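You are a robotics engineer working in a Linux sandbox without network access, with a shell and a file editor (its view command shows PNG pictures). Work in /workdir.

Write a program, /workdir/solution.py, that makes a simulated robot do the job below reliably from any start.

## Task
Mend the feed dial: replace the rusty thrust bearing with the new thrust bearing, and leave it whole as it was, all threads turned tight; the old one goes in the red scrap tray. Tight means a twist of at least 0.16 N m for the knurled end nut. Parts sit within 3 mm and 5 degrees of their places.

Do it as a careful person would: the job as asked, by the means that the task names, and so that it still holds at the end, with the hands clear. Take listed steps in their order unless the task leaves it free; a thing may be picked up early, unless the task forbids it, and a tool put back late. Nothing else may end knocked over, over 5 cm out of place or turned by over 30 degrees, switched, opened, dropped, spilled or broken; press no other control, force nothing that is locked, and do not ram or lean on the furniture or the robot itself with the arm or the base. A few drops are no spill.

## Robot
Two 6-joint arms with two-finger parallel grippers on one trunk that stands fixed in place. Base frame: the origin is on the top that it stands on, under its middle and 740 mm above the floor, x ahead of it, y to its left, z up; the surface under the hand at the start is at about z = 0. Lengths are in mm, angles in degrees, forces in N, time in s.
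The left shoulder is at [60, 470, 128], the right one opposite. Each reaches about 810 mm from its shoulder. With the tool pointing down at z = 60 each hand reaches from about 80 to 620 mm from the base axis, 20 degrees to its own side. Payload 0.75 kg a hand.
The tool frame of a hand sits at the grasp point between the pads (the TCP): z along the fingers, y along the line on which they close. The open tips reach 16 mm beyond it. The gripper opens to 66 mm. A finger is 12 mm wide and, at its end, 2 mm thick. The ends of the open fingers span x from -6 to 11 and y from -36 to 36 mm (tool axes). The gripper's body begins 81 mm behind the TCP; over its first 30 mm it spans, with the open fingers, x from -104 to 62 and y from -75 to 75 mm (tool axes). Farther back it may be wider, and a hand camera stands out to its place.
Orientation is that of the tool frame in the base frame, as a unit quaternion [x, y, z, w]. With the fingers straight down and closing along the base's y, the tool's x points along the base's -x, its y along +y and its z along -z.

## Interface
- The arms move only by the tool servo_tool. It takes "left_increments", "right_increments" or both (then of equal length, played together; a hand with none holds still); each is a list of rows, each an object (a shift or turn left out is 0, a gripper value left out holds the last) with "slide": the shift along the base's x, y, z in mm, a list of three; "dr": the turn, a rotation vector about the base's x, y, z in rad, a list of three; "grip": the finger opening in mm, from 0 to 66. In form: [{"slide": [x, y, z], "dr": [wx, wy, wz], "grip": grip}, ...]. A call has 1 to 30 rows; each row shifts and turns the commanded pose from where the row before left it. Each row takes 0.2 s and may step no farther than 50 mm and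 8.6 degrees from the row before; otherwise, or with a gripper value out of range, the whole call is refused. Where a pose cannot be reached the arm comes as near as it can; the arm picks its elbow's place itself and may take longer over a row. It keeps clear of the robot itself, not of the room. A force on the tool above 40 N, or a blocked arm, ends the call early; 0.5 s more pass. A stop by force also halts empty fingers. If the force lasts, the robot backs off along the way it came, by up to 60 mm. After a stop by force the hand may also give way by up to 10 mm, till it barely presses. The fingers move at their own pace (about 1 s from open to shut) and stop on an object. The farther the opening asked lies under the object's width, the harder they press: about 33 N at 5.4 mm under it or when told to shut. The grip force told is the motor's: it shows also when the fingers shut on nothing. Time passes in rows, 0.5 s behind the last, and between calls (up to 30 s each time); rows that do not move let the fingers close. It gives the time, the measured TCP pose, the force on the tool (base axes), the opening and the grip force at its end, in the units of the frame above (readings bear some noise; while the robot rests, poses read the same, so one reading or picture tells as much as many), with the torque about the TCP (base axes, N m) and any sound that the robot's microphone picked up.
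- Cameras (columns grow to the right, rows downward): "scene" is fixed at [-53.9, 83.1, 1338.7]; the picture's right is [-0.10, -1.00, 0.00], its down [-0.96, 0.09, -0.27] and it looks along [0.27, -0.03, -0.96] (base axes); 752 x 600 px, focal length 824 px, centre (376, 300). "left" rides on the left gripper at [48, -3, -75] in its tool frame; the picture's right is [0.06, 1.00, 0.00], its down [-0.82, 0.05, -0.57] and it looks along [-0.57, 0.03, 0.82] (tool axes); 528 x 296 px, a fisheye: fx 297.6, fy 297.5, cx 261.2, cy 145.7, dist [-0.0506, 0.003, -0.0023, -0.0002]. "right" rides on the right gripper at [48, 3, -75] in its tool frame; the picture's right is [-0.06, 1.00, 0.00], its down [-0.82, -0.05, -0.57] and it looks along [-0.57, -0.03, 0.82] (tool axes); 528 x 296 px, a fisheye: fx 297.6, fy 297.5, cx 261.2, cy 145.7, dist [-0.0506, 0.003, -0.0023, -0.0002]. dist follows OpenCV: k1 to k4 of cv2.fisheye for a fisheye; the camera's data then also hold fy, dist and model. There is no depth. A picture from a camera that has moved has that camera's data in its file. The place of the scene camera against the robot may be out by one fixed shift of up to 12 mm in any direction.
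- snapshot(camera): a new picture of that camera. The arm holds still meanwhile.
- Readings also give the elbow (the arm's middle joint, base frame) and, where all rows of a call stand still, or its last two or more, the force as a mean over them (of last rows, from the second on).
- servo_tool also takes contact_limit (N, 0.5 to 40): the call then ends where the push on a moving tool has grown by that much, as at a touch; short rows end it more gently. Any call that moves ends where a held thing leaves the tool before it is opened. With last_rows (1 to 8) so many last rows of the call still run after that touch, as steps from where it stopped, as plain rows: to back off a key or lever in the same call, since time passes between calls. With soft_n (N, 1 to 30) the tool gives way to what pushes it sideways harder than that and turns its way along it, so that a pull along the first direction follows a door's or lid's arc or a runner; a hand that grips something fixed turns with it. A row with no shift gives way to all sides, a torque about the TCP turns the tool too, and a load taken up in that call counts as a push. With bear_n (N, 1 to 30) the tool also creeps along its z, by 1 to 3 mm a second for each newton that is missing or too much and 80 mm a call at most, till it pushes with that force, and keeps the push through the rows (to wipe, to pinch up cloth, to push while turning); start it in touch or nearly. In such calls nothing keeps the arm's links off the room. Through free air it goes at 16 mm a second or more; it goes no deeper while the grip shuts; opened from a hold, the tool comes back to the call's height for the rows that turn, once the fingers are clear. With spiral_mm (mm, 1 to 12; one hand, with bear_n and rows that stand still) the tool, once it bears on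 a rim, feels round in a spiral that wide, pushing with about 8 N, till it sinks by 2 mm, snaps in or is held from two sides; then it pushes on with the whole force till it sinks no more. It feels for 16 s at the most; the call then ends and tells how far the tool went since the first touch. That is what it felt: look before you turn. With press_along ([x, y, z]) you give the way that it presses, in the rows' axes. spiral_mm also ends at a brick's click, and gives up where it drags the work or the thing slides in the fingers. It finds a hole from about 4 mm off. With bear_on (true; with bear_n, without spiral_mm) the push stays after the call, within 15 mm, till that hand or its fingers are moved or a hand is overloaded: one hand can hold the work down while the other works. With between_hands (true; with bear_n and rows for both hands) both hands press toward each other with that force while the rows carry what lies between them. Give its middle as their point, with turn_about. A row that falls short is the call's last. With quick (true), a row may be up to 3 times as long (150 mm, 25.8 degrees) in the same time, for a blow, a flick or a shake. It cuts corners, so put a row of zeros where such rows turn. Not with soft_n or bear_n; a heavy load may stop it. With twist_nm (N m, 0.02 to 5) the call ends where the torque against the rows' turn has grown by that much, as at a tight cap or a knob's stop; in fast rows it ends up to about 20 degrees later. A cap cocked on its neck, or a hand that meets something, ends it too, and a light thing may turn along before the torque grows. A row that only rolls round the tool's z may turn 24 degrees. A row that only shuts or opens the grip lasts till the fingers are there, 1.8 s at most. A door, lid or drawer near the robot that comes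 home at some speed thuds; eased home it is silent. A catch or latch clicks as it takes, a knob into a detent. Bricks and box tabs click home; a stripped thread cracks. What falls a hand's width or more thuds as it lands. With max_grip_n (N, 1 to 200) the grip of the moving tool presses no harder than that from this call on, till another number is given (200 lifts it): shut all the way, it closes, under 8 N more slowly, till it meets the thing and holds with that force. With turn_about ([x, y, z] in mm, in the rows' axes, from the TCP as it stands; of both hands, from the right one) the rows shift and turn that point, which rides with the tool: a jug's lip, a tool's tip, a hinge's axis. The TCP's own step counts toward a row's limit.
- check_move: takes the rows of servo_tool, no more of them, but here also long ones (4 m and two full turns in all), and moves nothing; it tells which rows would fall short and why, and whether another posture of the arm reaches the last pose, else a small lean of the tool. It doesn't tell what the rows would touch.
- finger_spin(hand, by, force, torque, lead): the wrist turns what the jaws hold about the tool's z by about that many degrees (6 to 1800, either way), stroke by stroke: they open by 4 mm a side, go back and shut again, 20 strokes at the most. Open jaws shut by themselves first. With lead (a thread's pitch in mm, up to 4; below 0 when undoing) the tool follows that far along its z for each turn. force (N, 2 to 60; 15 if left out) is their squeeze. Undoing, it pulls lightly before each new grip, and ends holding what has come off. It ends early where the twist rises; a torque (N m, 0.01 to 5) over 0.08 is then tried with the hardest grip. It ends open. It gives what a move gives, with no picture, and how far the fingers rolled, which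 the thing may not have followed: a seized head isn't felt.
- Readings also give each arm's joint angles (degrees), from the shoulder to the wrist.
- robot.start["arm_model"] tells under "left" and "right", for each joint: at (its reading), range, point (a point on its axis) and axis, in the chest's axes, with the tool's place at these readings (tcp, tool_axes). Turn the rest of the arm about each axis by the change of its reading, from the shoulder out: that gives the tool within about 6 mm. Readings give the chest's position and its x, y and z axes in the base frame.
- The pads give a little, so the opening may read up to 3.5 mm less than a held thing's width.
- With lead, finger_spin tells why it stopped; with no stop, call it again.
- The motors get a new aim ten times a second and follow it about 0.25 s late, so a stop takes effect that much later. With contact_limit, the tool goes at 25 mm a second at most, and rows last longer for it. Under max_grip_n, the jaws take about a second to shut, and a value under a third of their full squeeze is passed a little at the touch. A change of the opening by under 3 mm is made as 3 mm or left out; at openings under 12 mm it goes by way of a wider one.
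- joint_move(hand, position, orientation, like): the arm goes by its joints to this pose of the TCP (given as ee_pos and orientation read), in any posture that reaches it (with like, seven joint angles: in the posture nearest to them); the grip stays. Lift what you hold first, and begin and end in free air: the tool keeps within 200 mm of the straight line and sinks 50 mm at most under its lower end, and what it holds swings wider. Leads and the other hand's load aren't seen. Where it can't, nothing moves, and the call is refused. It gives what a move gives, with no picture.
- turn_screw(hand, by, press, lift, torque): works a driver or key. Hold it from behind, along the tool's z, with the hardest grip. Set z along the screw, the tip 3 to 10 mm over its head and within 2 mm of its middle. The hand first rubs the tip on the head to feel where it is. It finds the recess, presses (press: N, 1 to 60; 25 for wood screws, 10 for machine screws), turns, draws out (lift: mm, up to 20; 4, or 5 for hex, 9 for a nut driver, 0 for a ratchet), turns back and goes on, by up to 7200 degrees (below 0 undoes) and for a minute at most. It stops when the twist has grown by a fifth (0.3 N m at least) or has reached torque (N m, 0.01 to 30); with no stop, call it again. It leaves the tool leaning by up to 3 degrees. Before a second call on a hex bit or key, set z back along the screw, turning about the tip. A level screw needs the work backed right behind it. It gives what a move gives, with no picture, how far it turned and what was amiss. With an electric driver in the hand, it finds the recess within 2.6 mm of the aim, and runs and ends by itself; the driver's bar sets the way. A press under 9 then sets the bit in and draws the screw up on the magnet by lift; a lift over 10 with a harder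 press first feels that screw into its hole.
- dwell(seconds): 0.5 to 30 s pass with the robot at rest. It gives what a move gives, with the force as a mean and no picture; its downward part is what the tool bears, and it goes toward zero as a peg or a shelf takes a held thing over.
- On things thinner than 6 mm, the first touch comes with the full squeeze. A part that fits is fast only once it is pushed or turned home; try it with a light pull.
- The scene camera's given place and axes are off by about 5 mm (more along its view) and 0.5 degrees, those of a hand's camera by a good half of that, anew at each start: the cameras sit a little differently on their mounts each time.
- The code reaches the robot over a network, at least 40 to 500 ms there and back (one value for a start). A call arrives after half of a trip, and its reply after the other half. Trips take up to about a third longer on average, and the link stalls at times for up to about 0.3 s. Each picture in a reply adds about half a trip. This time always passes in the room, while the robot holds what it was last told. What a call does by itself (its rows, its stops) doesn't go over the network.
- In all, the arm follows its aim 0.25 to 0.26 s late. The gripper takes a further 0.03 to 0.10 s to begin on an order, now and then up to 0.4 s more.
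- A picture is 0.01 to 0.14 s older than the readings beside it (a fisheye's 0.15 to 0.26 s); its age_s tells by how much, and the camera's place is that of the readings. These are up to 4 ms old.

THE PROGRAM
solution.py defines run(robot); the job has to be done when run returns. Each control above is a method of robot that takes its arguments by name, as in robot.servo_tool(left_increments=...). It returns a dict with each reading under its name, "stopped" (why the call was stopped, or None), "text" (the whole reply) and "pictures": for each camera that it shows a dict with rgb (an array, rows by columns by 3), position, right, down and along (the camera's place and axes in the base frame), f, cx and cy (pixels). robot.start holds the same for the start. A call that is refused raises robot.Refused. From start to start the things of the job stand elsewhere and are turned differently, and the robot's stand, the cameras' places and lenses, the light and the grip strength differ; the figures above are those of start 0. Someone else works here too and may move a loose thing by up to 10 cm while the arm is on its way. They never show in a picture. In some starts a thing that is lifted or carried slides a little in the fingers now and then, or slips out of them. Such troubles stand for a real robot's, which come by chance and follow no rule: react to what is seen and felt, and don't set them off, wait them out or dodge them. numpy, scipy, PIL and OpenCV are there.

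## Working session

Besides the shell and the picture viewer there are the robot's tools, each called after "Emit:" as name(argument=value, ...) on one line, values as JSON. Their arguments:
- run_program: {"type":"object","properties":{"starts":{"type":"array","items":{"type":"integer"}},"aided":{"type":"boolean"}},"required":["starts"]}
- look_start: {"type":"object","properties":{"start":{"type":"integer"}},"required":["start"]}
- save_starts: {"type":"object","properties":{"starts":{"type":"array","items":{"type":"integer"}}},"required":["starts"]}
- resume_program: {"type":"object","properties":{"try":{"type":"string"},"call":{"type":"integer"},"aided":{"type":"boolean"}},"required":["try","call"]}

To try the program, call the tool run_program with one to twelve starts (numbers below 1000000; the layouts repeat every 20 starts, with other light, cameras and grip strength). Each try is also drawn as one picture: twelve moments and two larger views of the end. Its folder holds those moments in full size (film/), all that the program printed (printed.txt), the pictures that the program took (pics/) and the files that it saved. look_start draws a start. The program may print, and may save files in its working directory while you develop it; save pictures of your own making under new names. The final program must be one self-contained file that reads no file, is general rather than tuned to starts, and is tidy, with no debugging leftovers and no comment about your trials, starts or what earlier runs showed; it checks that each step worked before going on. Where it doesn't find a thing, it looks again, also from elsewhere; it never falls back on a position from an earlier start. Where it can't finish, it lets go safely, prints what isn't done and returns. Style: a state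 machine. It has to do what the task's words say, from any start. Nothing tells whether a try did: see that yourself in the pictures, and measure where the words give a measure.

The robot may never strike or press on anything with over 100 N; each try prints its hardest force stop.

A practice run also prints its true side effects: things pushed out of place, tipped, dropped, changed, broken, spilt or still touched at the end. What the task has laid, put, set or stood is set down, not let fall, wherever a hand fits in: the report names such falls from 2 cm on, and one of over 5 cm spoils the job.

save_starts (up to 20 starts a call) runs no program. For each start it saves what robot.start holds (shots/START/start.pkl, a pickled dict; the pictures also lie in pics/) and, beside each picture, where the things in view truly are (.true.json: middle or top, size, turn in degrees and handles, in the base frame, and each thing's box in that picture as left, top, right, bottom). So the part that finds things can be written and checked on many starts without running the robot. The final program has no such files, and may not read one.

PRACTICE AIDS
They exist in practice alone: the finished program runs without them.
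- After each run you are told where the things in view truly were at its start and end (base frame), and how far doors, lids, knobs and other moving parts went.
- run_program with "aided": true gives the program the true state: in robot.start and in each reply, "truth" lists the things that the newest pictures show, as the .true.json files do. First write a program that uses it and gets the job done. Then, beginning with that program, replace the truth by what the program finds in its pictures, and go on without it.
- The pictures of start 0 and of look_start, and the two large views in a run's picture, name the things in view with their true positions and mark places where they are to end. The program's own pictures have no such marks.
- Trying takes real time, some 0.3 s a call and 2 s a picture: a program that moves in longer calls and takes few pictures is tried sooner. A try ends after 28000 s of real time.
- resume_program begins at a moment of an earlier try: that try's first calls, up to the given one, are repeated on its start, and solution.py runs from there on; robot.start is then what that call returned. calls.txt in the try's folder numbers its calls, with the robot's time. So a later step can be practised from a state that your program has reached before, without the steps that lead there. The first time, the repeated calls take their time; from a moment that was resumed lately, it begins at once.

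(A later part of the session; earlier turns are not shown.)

View /workdir/pics/a.png

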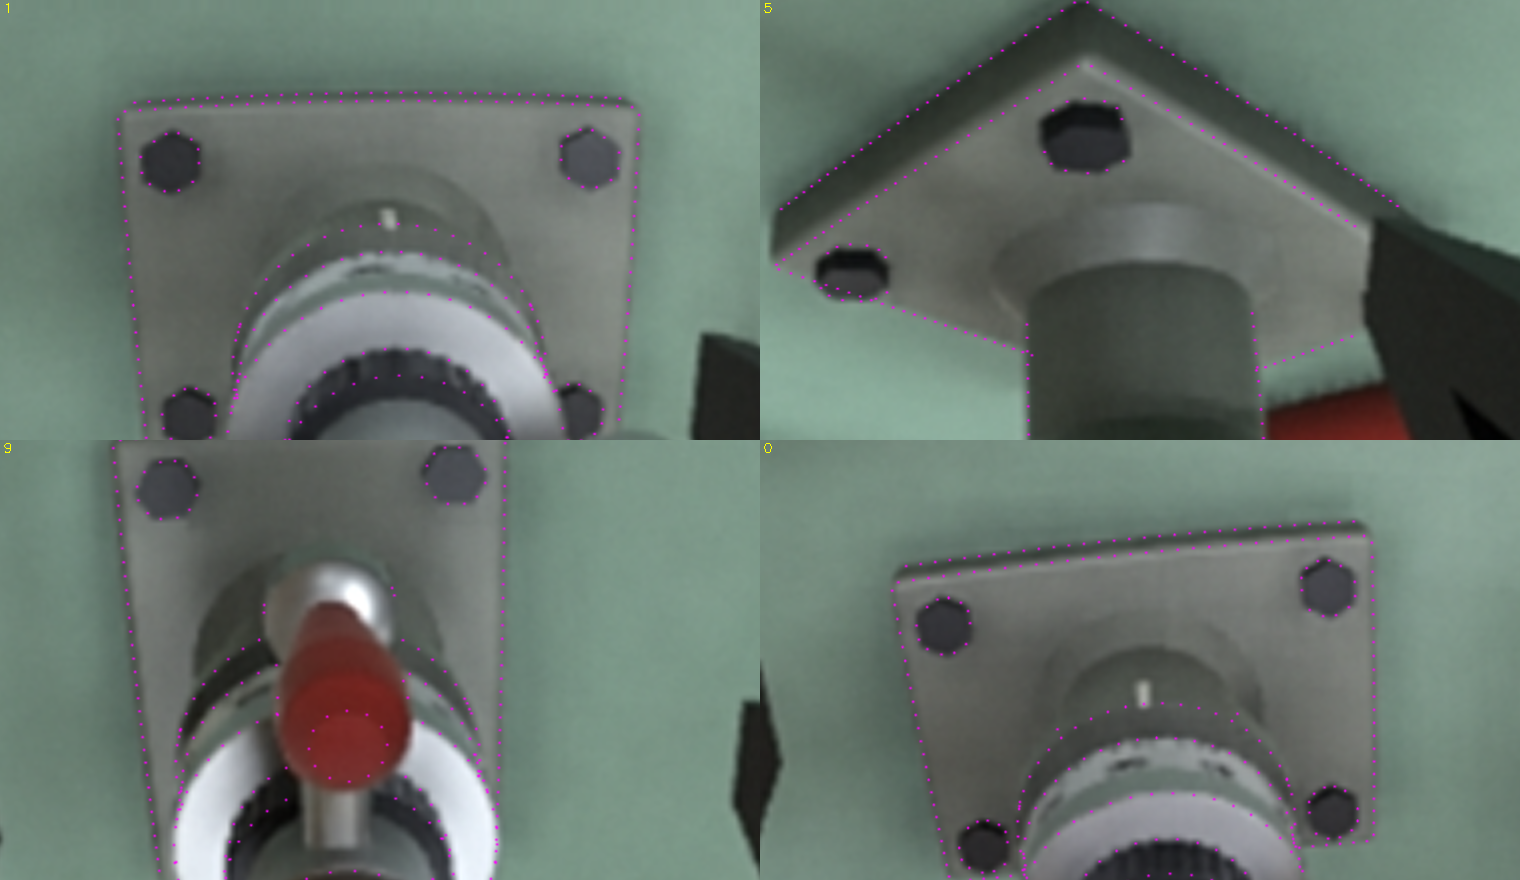

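```bash
cd /workdir && ls -la . src dev runs && cat src/00_head.py src/10_math.py
```

```text
.:
total 36
drwxr-xr-x  8 agent agent 4096 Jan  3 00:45 .
drwxr-xr-x 22 root  root  4096 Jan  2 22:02 ..
drwxr-xr-x  3 agent agent 4096 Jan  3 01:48 dev
drwxr-xr-x  2 agent agent 4096 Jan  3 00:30 pics
drwxr-xr-x  9 agent agent 4096 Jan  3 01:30 runs
drwxr-xr-x 22 agent agent 4096 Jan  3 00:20 shots
-rw-r--r--  1 agent agent 1354 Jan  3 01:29 solution.py
drwxr-xr-x  2 agent agent 4096 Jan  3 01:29 src
drwxr-xr-x  3 agent agent 4096 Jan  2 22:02 start0

dev:
total 568
drwxr-xr-x 3 agent agent   4096 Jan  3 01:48 .
drwxr-xr-x 8 agent agent   4096 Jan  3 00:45 ..
drwxr-xr-x 2 agent agent   4096 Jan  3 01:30 __pycache__
-rw-r--r-- 1 agent agent   1088 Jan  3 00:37 an1.py
-rw-r--r-- 1 agent agent   5527 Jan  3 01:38 ba.py
-rw-r--r-- 1 agent agent   3925 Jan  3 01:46 ba2.py
-rw-r--r-- 1 agent agent 489645 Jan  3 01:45 cal.pkl
-rw-r--r-- 1 agent agent    680 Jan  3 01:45 cal1.py
-rw-r--r-- 1 agent agent   2018 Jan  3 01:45 cal2.py
-rw-r--r-- 1 agent agent   1133 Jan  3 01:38 dial0.py
-rw-r--r-- 1 agent agent   3319 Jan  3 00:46 fing.py
-rw-r--r-- 1 agent agent   1096 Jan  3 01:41 g.pkl
-rw-r--r-- 1 agent agent   1096 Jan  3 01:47 g2.pkl
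-rw-r--r-- 1 agent agent   2527 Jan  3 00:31 geo0.py
-rw-r--r-- 1 agent agent   1011 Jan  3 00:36 kin.py
-rw-r--r-- 1 agent agent    998 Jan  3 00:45 lib.py
-rw-r--r-- 1 agent agent    607 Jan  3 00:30 mont.py
-rw-r--r-- 1 agent agent   1204 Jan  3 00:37 plot.py
-rw-r--r-- 1 agent agent    751 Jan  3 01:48 t1.py
-rw-r--r-- 1 agent agent   2052 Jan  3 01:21 vote.py
-rw-r--r-- 1 agent agent   2118 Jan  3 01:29 xp.py
-rw-r--r-- 1 agent agent    766 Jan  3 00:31 zoom.py

runs:
total 36
drwxr-xr-x 9 agent agent 4096 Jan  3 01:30 .
drwxr-xr-x 8 agent agent 4096 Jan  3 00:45 ..
drwxr-xr-x 4 agent agent 4096 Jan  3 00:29 002_start4
drwxr-xr-x 4 agent agent 4096 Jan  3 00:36 003_start0
drwxr-xr-x 4 agent agent 4096 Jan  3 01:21 004_start2
drwxr-xr-x 4 agent agent 4096 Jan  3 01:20 004_start4
drwxr-xr-x 4 agent agent 4096 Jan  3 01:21 004_start5
drwxr-xr-x 4 agent agent 4096 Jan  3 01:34 005_start2
drwxr-xr-x 4 agent agent 4096 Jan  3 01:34 005_start4

src:
total 36
drwxr-xr-x 2 agent agent  4096 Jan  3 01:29 .
drwxr-xr-x 8 agent agent  4096 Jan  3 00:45 ..
-rw-r--r-- 1 agent agent   142 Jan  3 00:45 00_head.py
-rw-r--r-- 1 agent agent  2037 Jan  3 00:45 10_math.py
-rw-r--r-- 1 agent agent 10947 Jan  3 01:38 20_picture.py
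-rw-r--r-- 1 agent agent  1475 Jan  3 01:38 30_shapes.py
-rw-r--r-- 1 agent agent  3629 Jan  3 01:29 50_chain.py
from collections import namedtuple

import cv2
import numpy as np
from numpy.linalg import norm
from scipy.spatial.transform import Rotation

# ---------------------------------------------------------------------------
# Frames (4 x 4 matrices, mm)
# ---------------------------------------------------------------------------
EX, EY, EZ = np.eye(3)


def frame(place=(0, 0, 0), axes=None):
    pose = np.eye(4)
    pose[:3, 3] = place
    if axes is not None:
        pose[:3, :3] = axes
    return pose


def rotation(vector):
    return cv2.Rodrigues(np.asarray(vector, float))[0]


def turn_of(axes):
    """The rotation vector of a rotation matrix."""
    return Rotation.from_matrix(axes[:3, :3]).as_rotvec()


def upright(place, yaw=0.0):
    return frame(place, rotation(EZ * np.radians(yaw)))


def inverse(pose):
    return frame(-pose[:3, :3].T @ pose[:3, 3], pose[:3, :3].T)


def carry(pose, points):
    return np.asarray(points, float) @ pose[:3, :3].T + pose[:3, 3]


def nudged(pose, twist):
    """The pose shifted, and turned about its own origin, in the outer frame's axes."""
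    return frame(pose[:3, 3] + twist[:3], rotation(twist[3:]) @ pose[:3, :3])


def shifted(pose, shift):
    return frame(pose[:3, 3] + shift, pose[:3, :3])


def gap(goal, pose):
    """The twist that nudges pose onto goal."""
    return np.r_[goal[:3, 3] - pose[:3, 3], turn_of(goal[:3, :3] @ pose[:3, :3].T)]


def yaw_of(pose):
    return np.degrees(np.arctan2(pose[1, 0], pose[0, 0]))


def lean_of(pose):
    return np.degrees(np.arccos(min(1.0, abs(pose[2, 2]))))


def wrap(angle, period=360.0):
    return (angle + period / 2) % period - period / 2


def unit(vectors):
    return vectors / np.maximum(norm(vectors, axis=-1, keepdims=True), 1e-9)


def spread(shift, tilt, yaw=None):
    """Covariance of a twist from deviations in mm and degrees."""
    turns = np.radians([tilt, tilt, tilt if yaw is None else yaw])
    return np.diag(np.r_[np.ones(3) * shift, turns] ** 2)


def lever(arm):
    """Maps a twist about one point to the same motion about the point `arm` away."""
    matrix = np.eye(6)
    matrix[:3, 3:] = np.cross(np.eye(3), arm).T
    return matrix
```

```bash
cd /workdir && cat src/20_picture.py src/30_shapes.py src/50_chain.py
```

```text
# ---------------------------------------------------------------------------
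# Pictures, and fitting the outline of a known shape to their edges
# ---------------------------------------------------------------------------
class Picture:
    """One camera picture. `pose` is the best knowledge of where the camera was."""

    def __init__(self, data):
        self.rgb = data["rgb"].astype(np.float32)
        self.size = np.array(self.rgb.shape[1::-1])
        self.focal = np.array([data["f"], data.get("fy", data["f"])])
        self.centre = np.array([data["cx"], data["cy"]])
        self.dist = data["dist"] if data.get("model") == "fisheye" else None
        axes = np.array([data["right"], data["down"], data["along"]]).T
        self.told = frame(data["position"], Rotation.from_matrix(axes).as_matrix())
        self.pose = self.told
        self.hidden = np.zeros(self.rgb.shape[:2], np.uint8)
        self.smooth = cv2.GaussianBlur(self.rgb, (0, 0), 0.7)

    def _bend(self, angle):
        return angle * np.polyval([*self.dist[::-1], 1], angle ** 2)

    def lens(self, points):
        """Pixels of points given in the camera's frame."""
        side, depth = points[..., :2], points[..., 2:]
        if self.dist is None:
            return self.centre + self.focal * side / np.maximum(depth, 1.0)
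        angle = np.arctan2(norm(side, axis=-1, keepdims=True), depth)
        return self.centre + self.focal * unit(side) * self._bend(np.minimum(angle, 1.45))

    def project(self, points):
        return self.lens(carry(inverse(self.pose), points))

    def rays(self, pixels):
        """Directions of pixels in the base frame."""
        side = (np.asarray(pixels, float) - self.centre) / self.focal
        bent = norm(side, axis=-1, keepdims=True)
        angle = np.arctan(bent) if self.dist is None else bent
        for _ in range(0 if self.dist is None else 8):
            angle = angle + bent - self._bend(angle)
        rays = np.concatenate([unit(side) * np.sin(angle), np.cos(angle)], -1)
        return rays @ self.pose[:3, :3].T

    def on_level(self, pixels, height):
        rays, eye = self.rays(pixels), self.pose[:3, 3]
        return eye + rays * (height - eye[2]) / np.minimum(rays[..., 2:], -1e-3)

    def shows(self, pixels, margin=2):
        inside = np.all((pixels >= margin) & (pixels <= self.size - 1 - margin), axis=-1)
        cells = np.clip(np.rint(pixels), 0, self.size - 1).astype(int)
        return inside & (self.hidden[cells[..., 1], cells[..., 0]] == 0)

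    def sample(self, pixels, image=None):
        image = self.smooth if image is None else image
        flat = np.asarray(pixels, np.float32).reshape(-1, 2)
        count = len(flat)
        grid = np.resize(flat, (count // 1024 + 1, 1024, 2))
        values = cv2.remap(image, grid, None, cv2.INTER_LINEAR, borderMode=cv2.BORDER_REPLICATE)
        return values.reshape(-1, *image.shape[2:])[:count].reshape(pixels.shape[:-1] + image.shape[2:])

    def grain(self, blur):
        """Direction of the edges as a doubled angle, of length near 1 on clear ones."""
        along_u = cv2.Sobel(self.smooth, cv2.CV_32F, 1, 0, scale=1 / 8)
        along_v = cv2.Sobel(self.smooth, cv2.CV_32F, 0, 1, scale=1 / 8)
        uu, vv, uv = ((a * b).sum(2) for a, b in
                      ((along_u, along_u), (along_v, along_v), (along_u, along_v)))
        field = np.dstack([uu - vv, 2 * uv]) / (uu + vv + 30.0)[..., None]
        field[self.hidden > 0] = 0
        return cv2.GaussianBlur(field, (0, 0), blur)


class Shape:
    """Edges and solids of a rigid thing in its own frame.

    rings (x, y, z, radius) are level circles; walls (x, y, radius, foot, top) are
    upright cylinders that show an outline; lines (from, to, facing) are straight
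    edges, seen only from the side they face, or from all sides if that is zero;
    solids (x, y, radius, foot, top) are cylinders that hide what lies behind them.
    """

    def __init__(self, rings=(), walls=(), lines=(), solids=()):
        self.rings, self.walls, self.lines, self.solids = map(list, (rings, walls, lines, solids))

    def __add__(self, other):
        return Shape(self.rings + other.rings, self.walls + other.walls,
                     self.lines + other.lines, self.solids + other.solids)

    def raised(self, height):
        def lift(cylinders):
            return [(x, y, r, foot + height, top + height) for x, y, r, foot, top in cylinders]
        return Shape([(x, y, z + height, r) for x, y, z, r in self.rings], lift(self.walls),
                     [np.add(line, np.outer((1, 1, 0), EZ * height)) for line in self.lines],
                     lift(self.solids))

    def edges(self, eye, pitch):
        """Points along all edges as seen from eye, with their directions."""
        points, tangents = [np.zeros((0, 3))], [np.zeros((0, 3))]
        lines = [(start, end) for start, end, facing in self.lines if np.dot(eye - start, facing) >= 0]
        for x, y, z, radius in self.rings:
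            angles = np.linspace(0, 2 * np.pi, max(12, int(2 * np.pi * radius / pitch)), endpoint=False)
            outward = np.c_[np.cos(angles), np.sin(angles), 0 * angles]
            points.append((x, y, z) + radius * outward)
            tangents.append(np.cross(EZ, outward))
        for x, y, radius, foot, top in self.walls:
            distance = np.hypot(eye[0] - x, eye[1] - y)
            for side in (-1, 1) if distance > 1.15 * radius else ():
                angle = np.arctan2(eye[1] - y, eye[0] - x) + side * np.arccos(radius / distance)
                rim = (x + radius * np.cos(angle), y + radius * np.sin(angle))
                lines.append(((*rim, foot), (*rim, top)))
        for start, end in np.reshape(lines, (-1, 2, 3)):
            count = max(2, int(norm(end - start) / pitch))
            points.append(start + np.outer((np.arange(count) + 0.5) / count, end - start))
            tangents.append(np.tile(unit(end - start), (count, 1)))
        return np.vstack(points), np.vstack(tangents)

    def hides(self, points, eye, margin=-0.3):
        hidden = np.zeros(len(points), bool)
        ray = eye - points
        rise = np.where(abs(ray[:, 2]) < 1e-6, 1e-6, ray[:, 2])
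        for x, y, radius, foot, top in self.solids:
            ends = (np.array([[foot - margin], [top + margin]]) - points[:, 2]) / rise
            first, last = np.maximum(ends.min(0), 0), np.minimum(ends.max(0), 1)
            offset = points[:, :2] - (x, y)
            nearest = -(offset * ray[:, :2]).sum(1) / np.maximum((ray[:, :2] ** 2).sum(1), 1e-9)
            passing = offset + np.clip(nearest, first, last)[:, None] * ray[:, :2]
            hidden |= (first < last) & (norm(passing, axis=1) < radius + margin)
        return hidden


def outline(picture, shape, pose, screens=(), step=2.5):
    """The visible edge points of a shape: in its frame, as pixels, and their normals."""
    eye = carry(inverse(pose), picture.pose[:3, 3])
    points, tangents = shape.edges(eye, step * max(norm(eye) - 40, 80) / picture.focal[0])
    seen = ~shape.hides(points, eye)
    for screen, screen_pose in screens:
        into = inverse(screen_pose)
        seen &= ~screen.hides(carry(into @ pose, points), carry(into, picture.pose[:3, 3]), 1.0)
    pixels = picture.project(carry(pose, points))
    along = unit(picture.project(carry(pose, points + 0.1 * tangents)) - pixels)
    seen &= picture.shows(pixels)
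    return points[seen], pixels[seen], (along[:, ::-1] * (1, -1))[seen]


def nearest_edges(picture, pixels, normals, reach):
    """For each pixel, the offset of the best edge along its normal, and its contrast."""
    steps = np.arange(-reach - 1.0, reach + 1.01, 0.5)
    across = pixels[:, None] + steps[:, None] * normals[:, None]
    along = (normals[:, ::-1] * (1, -1))[:, None]
    profile = sum(picture.sample(across + k * along) for k in (-1, 0, 1)) / 3
    slope = norm(profile[:, 2:] - profile[:, :-2], axis=2)
    before, here, after = slope[:, :-2], slope[:, 1:-1], slope[:, 2:]
    merit = np.sqrt(here) * np.exp(-0.5 * (steps[2:-2] / (0.75 * reach)) ** 2)
    merit *= (here >= before) & (here > after)
    rows, best = np.arange(len(pixels)), merit.argmax(1)
    before, here, after = before[rows, best], here[rows, best], after[rows, best]
    fraction = 0.5 * (before - after) / np.minimum(before - 2 * here + after, -1e-6)
    return steps[2:-2][best] + 0.5 * np.clip(fraction, -1, 1), here * (merit[rows, best] > 0)


Fit = namedtuple("Fit", "pose information share count")


def fit_shape(picture, shape, guess, doubt, screens=(), reaches=(5, 3.5, 2.5, 1.5, 1.5), start=None):
    """Move a shape from a guess of covariance `doubt` onto the picture's edges."""
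    pose = guess if start is None else start
    prior = np.linalg.inv(doubt)
    probes = np.diag([0.01] * 3 + [1e-4] * 3)
    for reach in reaches:
        points, pixels, normals = outline(picture, shape, pose, screens)
        if len(points) < 8:
            return Fit(guess, np.zeros((6, 6)), 0.0, 0)
        offsets, contrast = nearest_edges(picture, pixels, normals, reach)
        targets = pixels + offsets[:, None] * normals
        trust = contrast ** 2 / (contrast ** 2 + 25.0) * (contrast > 2.5)
        slopes = np.stack([((picture.project(carry(nudged(pose, probe), points)) - pixels)
                            * normals).sum(1) / probe.sum() for probe in probes], 1)
        for scale in (0.6 * reach, 0.4 * reach, 0.3 * reach):
            misses = ((targets - picture.project(carry(pose, points))) * normals).sum(1)
            weights = trust / (1 + (misses / scale) ** 2) ** 2 / max(scale, 1.0) ** 2
            information = slopes.T @ (weights[:, None] * slopes)
            pull = slopes.T @ (weights * misses) + prior @ gap(guess, pose)
            pose = nudged(pose, np.linalg.solve(information + prior, pull))
    return Fit(pose, information, float(np.mean(trust * (abs(misses) < 0.9))), len(points))


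def match_map(field, pixels, normals, shifts):
    """How well an outline agrees with the picture's grain under each of some shifts."""
    doubled = np.c_[normals[:, 0] ** 2 - normals[:, 1] ** 2, 2 * normals[:, 0] * normals[:, 1]]
    cells = np.rint(pixels + shifts[:, None]).astype(int)
    inside = np.all((cells >= 0) & (cells < field.shape[1::-1]), axis=2)
    cells[~inside] = 0
    return ((field[cells[..., 1], cells[..., 0]] * doubled).sum(2) * inside).mean(1)


def square_grid(half, step):
    ticks = np.arange(-(half // step), half // step + 1) * step
    return np.stack(np.meshgrid(ticks, ticks), -1).reshape(-1, 2)


def best_apart(scores, places, count, apart):
    """Indices of the highest scores whose places lie at least `apart` from each other."""
    scores, chosen = np.array(scores, float), []
    while len(chosen) < count and np.isfinite(scores).any():
        chosen.append(int(scores.argmax()))
        scores[norm(places - places[chosen[-1]], axis=1) < apart] = -np.inf
    return chosen


# ---------------------------------------------------------------------------
# Shapes: the gripper's fingers, the dial and its parts
# ---------------------------------------------------------------------------
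def finger_edges(width):
    """The three straight edges that each finger shows its camera, in the tool frame."""
    edges = np.array([[(8.3, 0.0, 15.9), (0.7, 0.0, 15.9)],
                      [(-0.9, 0.15, 14.1), (-11.7, 3.1, -16.4)],
                      [(9.95, 3.25, 13.8), (13.4, 10.05, -2.9)]]) + (0, width / 2, 0)
    return Shape(lines=[(*edge, np.zeros(3)) for edge in (*edges, *(edges * (1, -1, 1)))])


def finger_hulls(width):
    hull = np.array([(9.5, 0, 16), (-0.3, 0, 16), (9.5, 2.4, 16), (-13, 3.4, -20), (13.9, 11, -5),
                     (-24, 5, -55), (19, 25, -30), (22, 70, -50), (-24, 70, -62)]) + (0, width / 2, 0)
    return hull, hull * (1, -1, 1)


def polygon(corners, height, facing=0):
    """A level, convex outline; its sides show from without (1), within (-1) or anywhere (0)."""
    corners = np.c_[corners, np.full(len(corners), height)]
    lines = []
    for start, end in zip(corners, np.roll(corners, 1, axis=0)):
        outward = np.cross(end - start, EZ)
        lines.append((start, end, facing * outward * np.sign(outward @ (start - corners.mean(0)))))
    return lines


CORNERS = np.array([(1, 1), (1, -1), (-1, -1), (-1, 1)])
HEXAGON = np.c_[np.cos(np.arange(6) * np.pi / 3), np.sin(np.arange(6) * np.pi / 3)]
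# ---------------------------------------------------------------------------
# The arms: kinematics, and where a hand truly is
# ---------------------------------------------------------------------------
DOWN = np.diag([-1.0, 1.0, -1.0])
JOINTS = [0, 1, 3, 4, 5, 6]


def hand_pose(place, yaw, lean=(0, 0, 0)):
    """Fingers down, the camera looking toward `yaw`, then leant by a rotation vector."""
    return frame(place, rotation(lean) @ rotation(EZ * np.radians(yaw)) @ DOWN)


def yaw_and_lean(pose):
    axis = np.cross(-EZ, pose[:3, 2])
    lean = unit(axis) * np.arctan2(norm(axis), -pose[2, 2])
    return yaw_of(rotation(-lean) @ pose[:3, :3] @ DOWN), lean


class Chain:
    """The six joints of one arm."""

    def __init__(self, model, chest):
        self.rest = np.radians(model["at"])[JOINTS]
        self.limits = np.radians(model["range"])[JOINTS]
        self.points = carry(chest, model["point"])[JOINTS]
        self.axes = unit(np.array(model["axis"])[JOINTS] @ chest[:3, :3].T)
        self.tool = chest @ frame(model["tcp"], Rotation.from_matrix(np.transpose(model["tool_axes"])).as_matrix())
        self.shoulder = self.points[1]
        self.length = norm(self.points[2] - self.points[1]) + norm(self.points[4] - self.points[2])
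        self.hand_length = norm(self.tool[:3, 3] - self.points[4])

    def forward(self, angles):
        """The tool's pose, and each joint's point and axis."""
        link, points, axes = np.eye(4), [], []
        for point, axis, turn in zip(self.points, self.axes, angles - self.rest):
            points.append(carry(link, point))
            axes.append(link[:3, :3] @ axis)
            link = link @ frame(point, rotation(axis * turn)) @ frame(-point)
        return link @ self.tool, np.array(points), np.array(axes)

    def jacobian(self, angles):
        tool, points, axes = self.forward(angles)
        return np.vstack([np.cross(axes, tool[:3, 3] - points).T, axes.T])

    def heading(self, place):
        return np.degrees(np.arctan2(place[1] - self.shoulder[1], place[0] - self.shoulder[0]))

    def unwound(self, yaw, place):
        """The same yaw as the wrist meets it, within half a turn of the arm's heading."""
        return self.heading(place) + wrap(yaw - self.heading(place))

    def slack(self, pose):
        """How many mm the arm is short of being stretched."""
        return self.length - norm(pose[:3, 3] - self.hand_length * pose[:3, 2] - self.shoulder)

    def solve(self, pose):
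        """Joint angles for a pose, elbow up; as near as possible where it is out of reach."""
        heading = np.radians(self.heading(pose[:3, 3]))
        roll = np.radians(wrap(yaw_and_lean(pose)[0] - np.degrees(heading)))
        sense = np.sign(self.axes[0, 2])
        angles = np.array([sense * heading, 0.4, 1.2, 0.0, 1.6, -sense * roll])
        scale = np.array([1, 1, 1, 300, 300, 300])
        for _ in range(25):
            miss = scale * gap(pose, self.forward(angles)[0])
            if norm(miss) < 0.01:
                break
            slopes = scale[:, None] * self.jacobian(angles)
            step = np.linalg.solve(slopes.T @ slopes + 30 * np.eye(6), slopes.T @ miss)
            angles = angles + step / max(1.0, 2.5 * abs(step).max())
            angles[2] = max(angles[2], 0.03)
        return angles

    def reaches(self, pose, spare=8.0):
        if self.slack(pose) < spare:
            return False
        angles = self.solve(pose)
        margins = np.minimum(angles - self.limits[:, 0], self.limits[:, 1] - angles)
        return bool(np.all(margins > np.radians([5, 0.25 * spare, 0, 5, 0.25 * spare, 8])))
```

```bash
cd /workdir && cat dev/lib.py dev/xp.py dev/dial0.py dev/ba.py dev/cal2.py solution.py
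```

```text
import glob,pickle,sys,os,json
for f in sorted(glob.glob('/workdir/src/*.py')): exec(compile(open(f).read(),f,'exec'))
np.set_printoptions(precision=2,suppress=True,linewidth=170)
def draw(pic,items,scale=2,crop=None,text=''):
    im=cv2.resize(np.clip(pic.rgb,0,255).astype(np.uint8),None,fx=scale,fy=scale,interpolation=cv2.INTER_CUBIC)
    for px,col in items:
        for u,v in px: cv2.circle(im,(int(((u+.5)*scale-.5)*16),int(((v+.5)*scale-.5)*16)),10,col,-1,cv2.LINE_AA,4)
    if crop is not None:
        im=cv2.getRectSubPix(im,(int(crop[2]*scale),int(crop[3]*scale)),(float(crop[0]*scale),float(crop[1]*scale)))
    cv2.putText(im,text,(3,12),0,.45,(255,255,0))
    return im
def sheet(ims,cols,out='/workdir/pics/a.png'):
    ims=list(ims)
    while len(ims)%cols: ims.append(0*ims[0])
    cv2.imwrite(out,np.vstack([np.hstack(ims[i:i+cols]) for i in range(0,len(ims),cols)])[...,::-1])
def readpose(r,h): return frame(r[h+'_ee_pos'],Rotation.from_quat(r[h+'_orientation']).as_matrix())
import sys; sys.path.insert(0,'/workdir/dev')
from lib import *
import time
class X:
    def __init__(s, robot, h='right'):
        s.robot=robot; s.h=h; st=robot.start; s.r=st
        s.cmd=readpose(st,h); s.log=[dict(tag='start',r=st)]
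        s.chain=Chain(st['arm_model'][h],frame(st['chest position']))
    def rows(s,goal,step=25):
        a=s.cmd; (y0,l0),(y1,l1)=yaw_and_lean(a),yaw_and_lean(goal); y0=s.chain.unwound(y0,a[:3,3]); y1=s.chain.unwound(y1,goal[:3,3])
        n=int(max(1,np.ceil(norm(goal[:3,3]-a[:3,3])/step),np.ceil((abs(y1-y0)+np.degrees(norm(l1-l0)))/7.5)))
        rows=[]
        for k in range(1,n+1):
            t=k/n; T=hand_pose(a[:3,3]*(1-t)+t*goal[:3,3],y0*(1-t)+t*y1,l0*(1-t)+t*l1); g=gap(T,s.cmd); s.cmd=T
            rows.append(dict(slide=g[:3].tolist(),dr=g[3:].tolist()))
        return rows
    def play(s,rows,tag='',show=False,**kw):
        while rows:
            r=s.r=s.robot.servo_tool(**{s.h+'_increments':rows[:30]},**kw); rows=rows[30:]
            s.log.append(dict(tag=tag,cmd=s.cmd.copy(),r=r))
            if r['stopped'] or 'out of reach' in r['text']:
                s.show(tag+' EARLY'); s.cmd=s.read(); return r
        if show: s.show(tag)
        return r
    def read(s): return readpose(s.r,s.h)
    def go(s,*goals,step=25,grip=None,still=1,**kw):
        rows=[r for g in goals for r in s.rows(g,step)]+[{} for _ in range(still)]
        if grip is not None:
            for r in rows: r['grip']=grip
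        return s.play(rows,**kw)
    def notes(s):
        return [t for t in s.r['text'].split('\n') if not t.startswith(('left_','right_','chest','clock')) and 'allow a turn' not in t]
    def show(s,tag=''):
        r=s.r;h=s.h; g=gap(s.read(),s.cmd)
        print(tag,'t',r['clock'],'read',s.read()[:3,3],'lag',g[:3],np.degrees(g[3:]),'F',r[h+'_force'],'T',r[h+'_wrist_torque'],'w',r[h+'_width'],r[h+'_finger_force'],r['stopped'],s.notes())
    def snap(s,tag='',cam=None):
        r=s.robot.snapshot(camera=cam or s.h); s.log.append(dict(tag=tag,snap=r,r=s.r,cmd=s.cmd.copy())); return r
    def save(s): pickle.dump(s.log,open('log.pkl','wb'))
import sys; sys.path.insert(0,'/workdir/dev')
from lib import *
def mask_fingers(p,tool,w):
    p.hidden[:]=0
    for h in finger_hulls(w):
        pts=np.vstack([a+np.outer(np.linspace(0,1,6),b-a) for a in h for b in h])
        cv2.fillConvexPoly(p.hidden,cv2.convexHull(np.rint(p.project(carry(tool,pts))).astype(np.int32)),1)
    p.hidden=cv2.dilate(p.hidden,np.ones((5,5),np.uint8))
def calib(p,read,w=66):
    p.pose=inverse(read)@p.told; sh=finger_edges(w)
    _,px,n=outline(p,sh,np.eye(4)); S=square_grid(20,1); d=S[match_map(p.grain(1.5),px,n,S).argmax()]
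    f=fit_shape(p,sh,np.eye(4),spread(2.2,.25),start=frame(p.pose[:3,:3]@np.r_[d*103/297,0]))
    return inverse(f.pose)@p.pose,f
def load(run,h='right'):
    L=pickle.load(open(run+'/log.pkl','rb')); st=L[0]['r']; mount,f=calib(Picture(st['pictures'][h]),readpose(st,h))
    out=[]
    for l in L:
        if 'snap' in l:
            p=Picture(l['snap']['pictures'][h]); read=p.told@inverse(inverse(readpose(st,h))@Picture(st['pictures'][h]).told)
            p.pose=read@mount; mask_fingers(p,read,l['r'][h+'_width']); out.append((p,read,l))
    return L,mount,out
import sys; sys.path.insert(0,'/workdir/dev')
from dial0 import *
G=dict(pa=(44.7,1),pb=(59.7,1),pz=(11.5,1),fa=(45,1),fb=(60,1),bx=(32,1),by=(47,1),bR=(7.2,1),bR0=(7.2,1),bz=(17,1),col=(22,1),fl=(29.7,1),fltop=(29.7,1),
 dr=(28,.05),drtop=(27.5,1),dz=(104,.3),drfoot=(28,1),rr=(18.7,1),rfoot=(18.7,1),rtop=(18.5,1),hub=(15,1),hubtop=(14.5,1),hz=(135,.5),nr=(13.8,1),ntop=(13.7,1),nz=(153,.02),nh=(4.3,1),nfoot=(13.8,1),nfz=(140,1),
 wy=(34.5,1),wr=(8,1),wz=(135,1),wR=(12.5,1),hy=(-50,1),hr=(7.7,1),htop=(4,1),hb=(9.5,1),nfa=(44.7,1),nfb=(59.7,1),nfz2=(11.3,1))
def build(g):
    plate=Shape(lines=polygon(CORNERS*(g['pa'],g['pb']),g['pz'],-1)+polygon(CORNERS*(g['nfa'],g['nfb']),g['nfz2'],1)+polygon(CORNERS*(g['fa'],g['fb']),0,1)+[l for c in CORNERS for l in polygon(c*(g['bx'],g['by'])+HEXAGON*g['bR'],g['bz'],-1)+polygon(c*(g['bx'],g['by'])+HEXAGON*g['bR0'],12,1)],
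      walls=[(0,0,g['col'],22,54),(0,0,g['fl'],63,69)],rings=[(0,0,70,g['fltop'])],solids=[(0,0,21.5,12,62),(0,0,29.3,62,70)])
    stack=Shape(rings=[(0,0,g['nz'],g['ntop']),(0,0,g['nz'],g['nh']),(0,0,g['nfz'],g['nfoot']),(0,0,g['dz'],g['drtop']),(0,0,82,g['drfoot']),(0,0,104,g['rfoot']),(0,0,116,g['rtop']),(0,0,g['hz'],g['hubtop']),(0,g['wy'],g['wz'],g['wr']),(0,g['hy'],170,g['htop'])],
      walls=[(0,0,g['nr'],141,152),(0,0,g['dr'],84,102),(0,0,g['rr'],105,115),(0,0,g['hub'],117,134),(0,g['wy'],g['wR'],123,130),(0,g['hy'],g['hr'],154,164),(0,g['hy'],g['hb'],121,128)],
      solids=[(0,0,17,70,82),(0,0,27.3,82,103.5),(0,0,18.2,104,116),(0,0,14.3,116,134.5),(0,0,9,135,140),(0,0,13.3,140,153),(0,34.5,12,120,131),(0,34.5,9,131,134.5),(0,-50,9,119,131),(0,-50,5.5,131,148),(0,-50,7.3,148,168)]+[(0,y,5.5,120,131) for y in range(-42,25,5)])
    return plate,stack
def track(run,g,show=False):
    plate,stack=build(g); L,mount,V=load(run); dial=frame(L[0]['dial']); ch=Chain(L[0]['r']['arm_model']['right'],frame((0,0,128)))
    P=np.diag(np.r_[np.radians([1,2,2,3,3,3]),5,5,5]**2); th=np.zeros(9); out=[]
    for k,(p,read,l) in enumerate(V):
        q=np.radians(l['r']['right_joint angles'])[JOINTS]; H=np.c_[ch.jacobian(q),np.eye(6)[:,:3]]
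        tool=nudged(read,H@th); p.pose=tool@mount; Lv=lever(dial[:3,3]-tool[:3,3]); N=spread(1.5,.7); D=Lv@(H@P@H.T+N)@Lv.T
        _,px,n=outline(p,plate+stack,dial); best=None
        if len(px)<30: continue
        S=square_grid(50 if k==0 else 12,2); sc=match_map(p.grain(2),px,n,S)
        for j in best_apart(sc,S,4,4):
            c=p.project(dial[:3,3]+EZ*60); a,b=p.rays([c,c+S[j]]); e=p.pose[:3,3]; st=frame(e,rotation(np.cross(a,b)))@frame(-e)@dial
            for rc in ((8,6,4,3,2,1.5,1.5),(4,3,2,1.5,1.5)):
                f=fit_shape(p,plate+stack,dial,D,(),rc,st)
                if best is None or f.share>best.share: best=f
        true=dial@inverse(best.pose)@tool; I=Lv.T@best.information@Lv; R=np.linalg.inv(I+1e-6*np.eye(6))+N
        if best.share>.5:
            K=P@H.T@np.linalg.inv(H@P@H.T+R); th=th+K@gap(true,tool); P=P-K@H@P
            p.pose=true@mount; out.append(dict(p=p,dial=dial,read=read,q=q,mount=mount,l=l,run=run,k=k,share=best.share))
        if show: print(k,'%.2f'%best.share,best.count,gap(true,tool)*[1,1,1,57,57,57])
    return out
def adjust(views,G,build,g,iters=((2.5,),(2,),(1.5,),(1.5,),(1.5,))):
    names=list(G); g0=np.array([G[n][0] for n in names]); sg=np.array([G[n][1] for n in names])
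    for reach in iters:
        A=np.diag(1/sg**2); b=(g0-np.array([g[n] for n in names]))/sg**2; sh=[]
        mk=lambda g,v:(lambda x:x if isinstance(x,Shape) else x[0]+x[1])(build(g,v) if 'kind' in v else build(g))
        for v in views:
            p,dial=v['p'],v['dial']; shape=mk(g,v); f=fit_shape(p,shape,dial,spread(3,2,2 if 'kind' not in v else 1),v.get('screens',()),reach*2); sh.append(f.share)
            p.pose=dial@inverse(f.pose)@p.pose; v['info']=f.information; v['share']=f.share
            eye=carry(inverse(dial),p.pose[:3,3]); pitch=2.5*max(norm(eye)-40,80)/p.focal[0]; pts,tg=shape.edges(eye,pitch)
            px=p.project(carry(dial,pts)); ok=~shape.hides(pts,eye)&p.shows(px); pts,tg,px=pts[ok],tg[ok],px[ok]
            n=unit(p.project(carry(dial,pts+.1*tg))-px)[:,::-1]*(1,-1); o,c=nearest_edges(p,px,n,reach[0]); w=c**2/(c**2+25)*(c>2.5)/(1+(o/(.4*reach[0]))**2)**2
            Jp=np.stack([((p.project(carry(nudged(dial,e),pts))-px)*n).sum(1)/e.sum() for e in np.diag([.01]*3+[1e-4]*3)],1); Jg=np.zeros((len(pts),len(names)))
            for j,nm in enumerate(names):
                p2,_=mk({**g,nm:g[nm]+1e-4},v).edges(eye,pitch)
                if len(p2)==len(ok): Jg[:,j]=((p.project(carry(dial,p2[ok]))-px)*n).sum(1)/1e-4
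            W=Jp.T*w; M=np.linalg.inv(W@Jp+np.linalg.inv(spread(3,2))); Jr=Jg-Jp@(M@(W@Jg)); A+=.3*Jg.T@(w[:,None]*Jr); b+=.3*Jr.T@(w*o)
        d=np.linalg.solve(A,b); g={n:g[n]+1.3*x for n,x in zip(names,d)}; print('share %.3f step %.2f'%(np.mean(sh),abs(d).max()))
    print({n:round(float(x),2) for n,x in g.items()}); return g
if __name__=='__main__':
    g={k:v[0] for k,v in G.items()}
    views=track('runs/005_start4',g,True)+track('runs/005_start2',g)
    sub=[v for v in views if v['k']<37]
    g=adjust(sub,G,build,g)
    views=track('runs/005_start4',g)+track('runs/005_start2',g); sub=[v for v in views if v['k']<37]
    g=adjust(sub,G,build,g,((1.5,),)*4)
    pickle.dump(g,open('dev/g.pkl','wb'))
    pl,st=build(g); sheet([draw(v['p'],[(outline(v['p'],pl+st,v['dial'])[1],(255,0,255))],2,(270,148,230,296),str(v['k'])) for v in views if v['k'] in (2,5,12) and v['run'][-1]=='4'],3)
import sys; sys.path.insert(0,'/workdir/dev')
from lib import *
out=pickle.load(open('dev/cal.pkl','rb'))
def feats(ch,v,use):
    q=ch.solve(v['read']); T,P,A=ch.forward(q); J=ch.jacobian(q); cols=[];sd=[];nm=[]
    def add(name,M,s): 
        if name in use:
            M=np.reshape(M,(6,-1)); cols.append(M); sd.extend(np.ones(M.shape[1])*s); nm.extend([name]*M.shape[1])
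    r=np.radians(1)
    add('off',J*r,3); add('base',np.eye(6)[:,:3],5); add('basetilt',lever(T[:3,3]-P[0])[:,3:5]*r,1)
    cs=[((P[1]+P[2])/2,1.0,1),((P[2]+P[4])/2,1.0,2),(P[4]+60*T[:3,2]-15*T[:3,0],1.0,5)]
    tau=np.array([sum(m*9.81e-3*np.dot(A[j],np.cross(c-P[j],-EZ)) for c,m,k in cs if k>=j) for j in range(6)])
    add('flex',(J*tau*r)[:,1:5],1)
    cam=v['read']@v['mount']; R=v['read'][:3,:3]
    add('tool',np.r_[R,0*R],1); add('toolrot',np.r_[0*R,R*r],.5)
    add('scale',np.r_[(cam[:3,3]-v['dial'][:3,3]-EZ*150)*.01,0,0,0],1)
    qc=ch.solve(v['cmd']); tq=J.T@np.r_[np.array(v['r']['right_force']),np.array(v['r']['right_wrist_torque'])*1000]/1000
    add('lag',J*(qc-q),1); add('tq',J*tq*r,1)
    add('gain',J*(q-[1,.5,1,0,1.6,0])*r,1)
    add('ecc',np.c_[J*np.sin(q),J*np.cos(q)]*r,1)
    return np.hstack(cols),np.array(sd),nm
if __name__=='__main__':
  for use in [s.split() for s in sys.argv[1:]]:
    print('==',use)
    for run,(m,rows) in out.items():
        ch=Chain(m,frame((0,0,128))); F=[feats(ch,v,use) for v in rows]; A=np.diag(1/F[0][1]**2); b=0
        Ws=[np.linalg.inv(np.linalg.inv(v['I']+1e-6*np.eye(6))+spread(.3,.1)) for v in rows]; Y=[gap(v['true'],v['read']) for v in rows]
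        for (H,_,_),W,y in zip(F,Ws,Y): A=A+H.T@W@H; b=b+H.T@W@y
        th=np.linalg.solve(A,b); E=np.array([y-H@th for (H,_,_),y in zip(F,Y)]); chi=np.mean([e@W@e for e,W in zip(E,Ws)]); E[:,3:]*=57.3
        print(run[-1],'chi %.1f'%chi,'rms',E.std(0),'h',E[-12:].std(0)); nm=np.array(F[0][2]); print('    ',*[f'{u}{th[nm==u]}' for u in use])
        if os.environ.get('V'):
            for v,e in zip(rows,E): print(v['k'],e)
import sys; sys.path.insert(0,'/workdir/dev')
from xp import *
def run(robot):
    x=X(robot)
    dial=np.array([t['centre'] for t in robot.start['truth'] if t['name']=='knurled end nut'][0])*[1,1,0]
    x.log[0]['dial']=dial
    def view(d,a,z,yaw=None,tilt=0,tag='v',up=True):
        u=np.array([np.cos(np.radians(a)),np.sin(np.radians(a)),0])
        T=hand_pose(dial-u*d+[0,0,z],a if yaw is None else yaw,np.radians(tilt)*np.cross(u,EZ))
        if not x.chain.reaches(T,3): print('skip',d,a,z,tilt); return
        if up: x.go(shifted(x.cmd,EZ*max(0,210-x.cmd[2,3])),shifted(T,EZ*(210-z)),step=40,still=0)
        x.go(T,still=2); x.snap(tag)
    for a in (0,45,90,135):
        view(80,a,210); view(45,a,200)
        if a in (45,90): view(125,a,150,tilt=20,up=False); view(130,a,95,tilt=40,up=False); view(125,a,65,tilt=50,up=False); view(130,a,150,tilt=30,up=False)
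    for a in (100,60,20):
        view(170,a,200); view(170,a,120,up=False); view(170,a,70,up=False); view(170,a,200,up=False)
    for a in (90,45,0,-45,-90): view(0,a,200)
    view(50,-90,200)
    view(60,45,205)
    for e in np.eye(3):
        for s in (1,-1):
            T=x.cmd; x.go(shifted(T,e*s*12),T,step=6,still=2); x.snap('h')
    for e in np.eye(3):
        for s in (1,-1):
            T=x.cmd; x.go(nudged(T,np.r_[0,0,0,e*s*.1]),T,still=2); x.snap('h')
    x.save()
```

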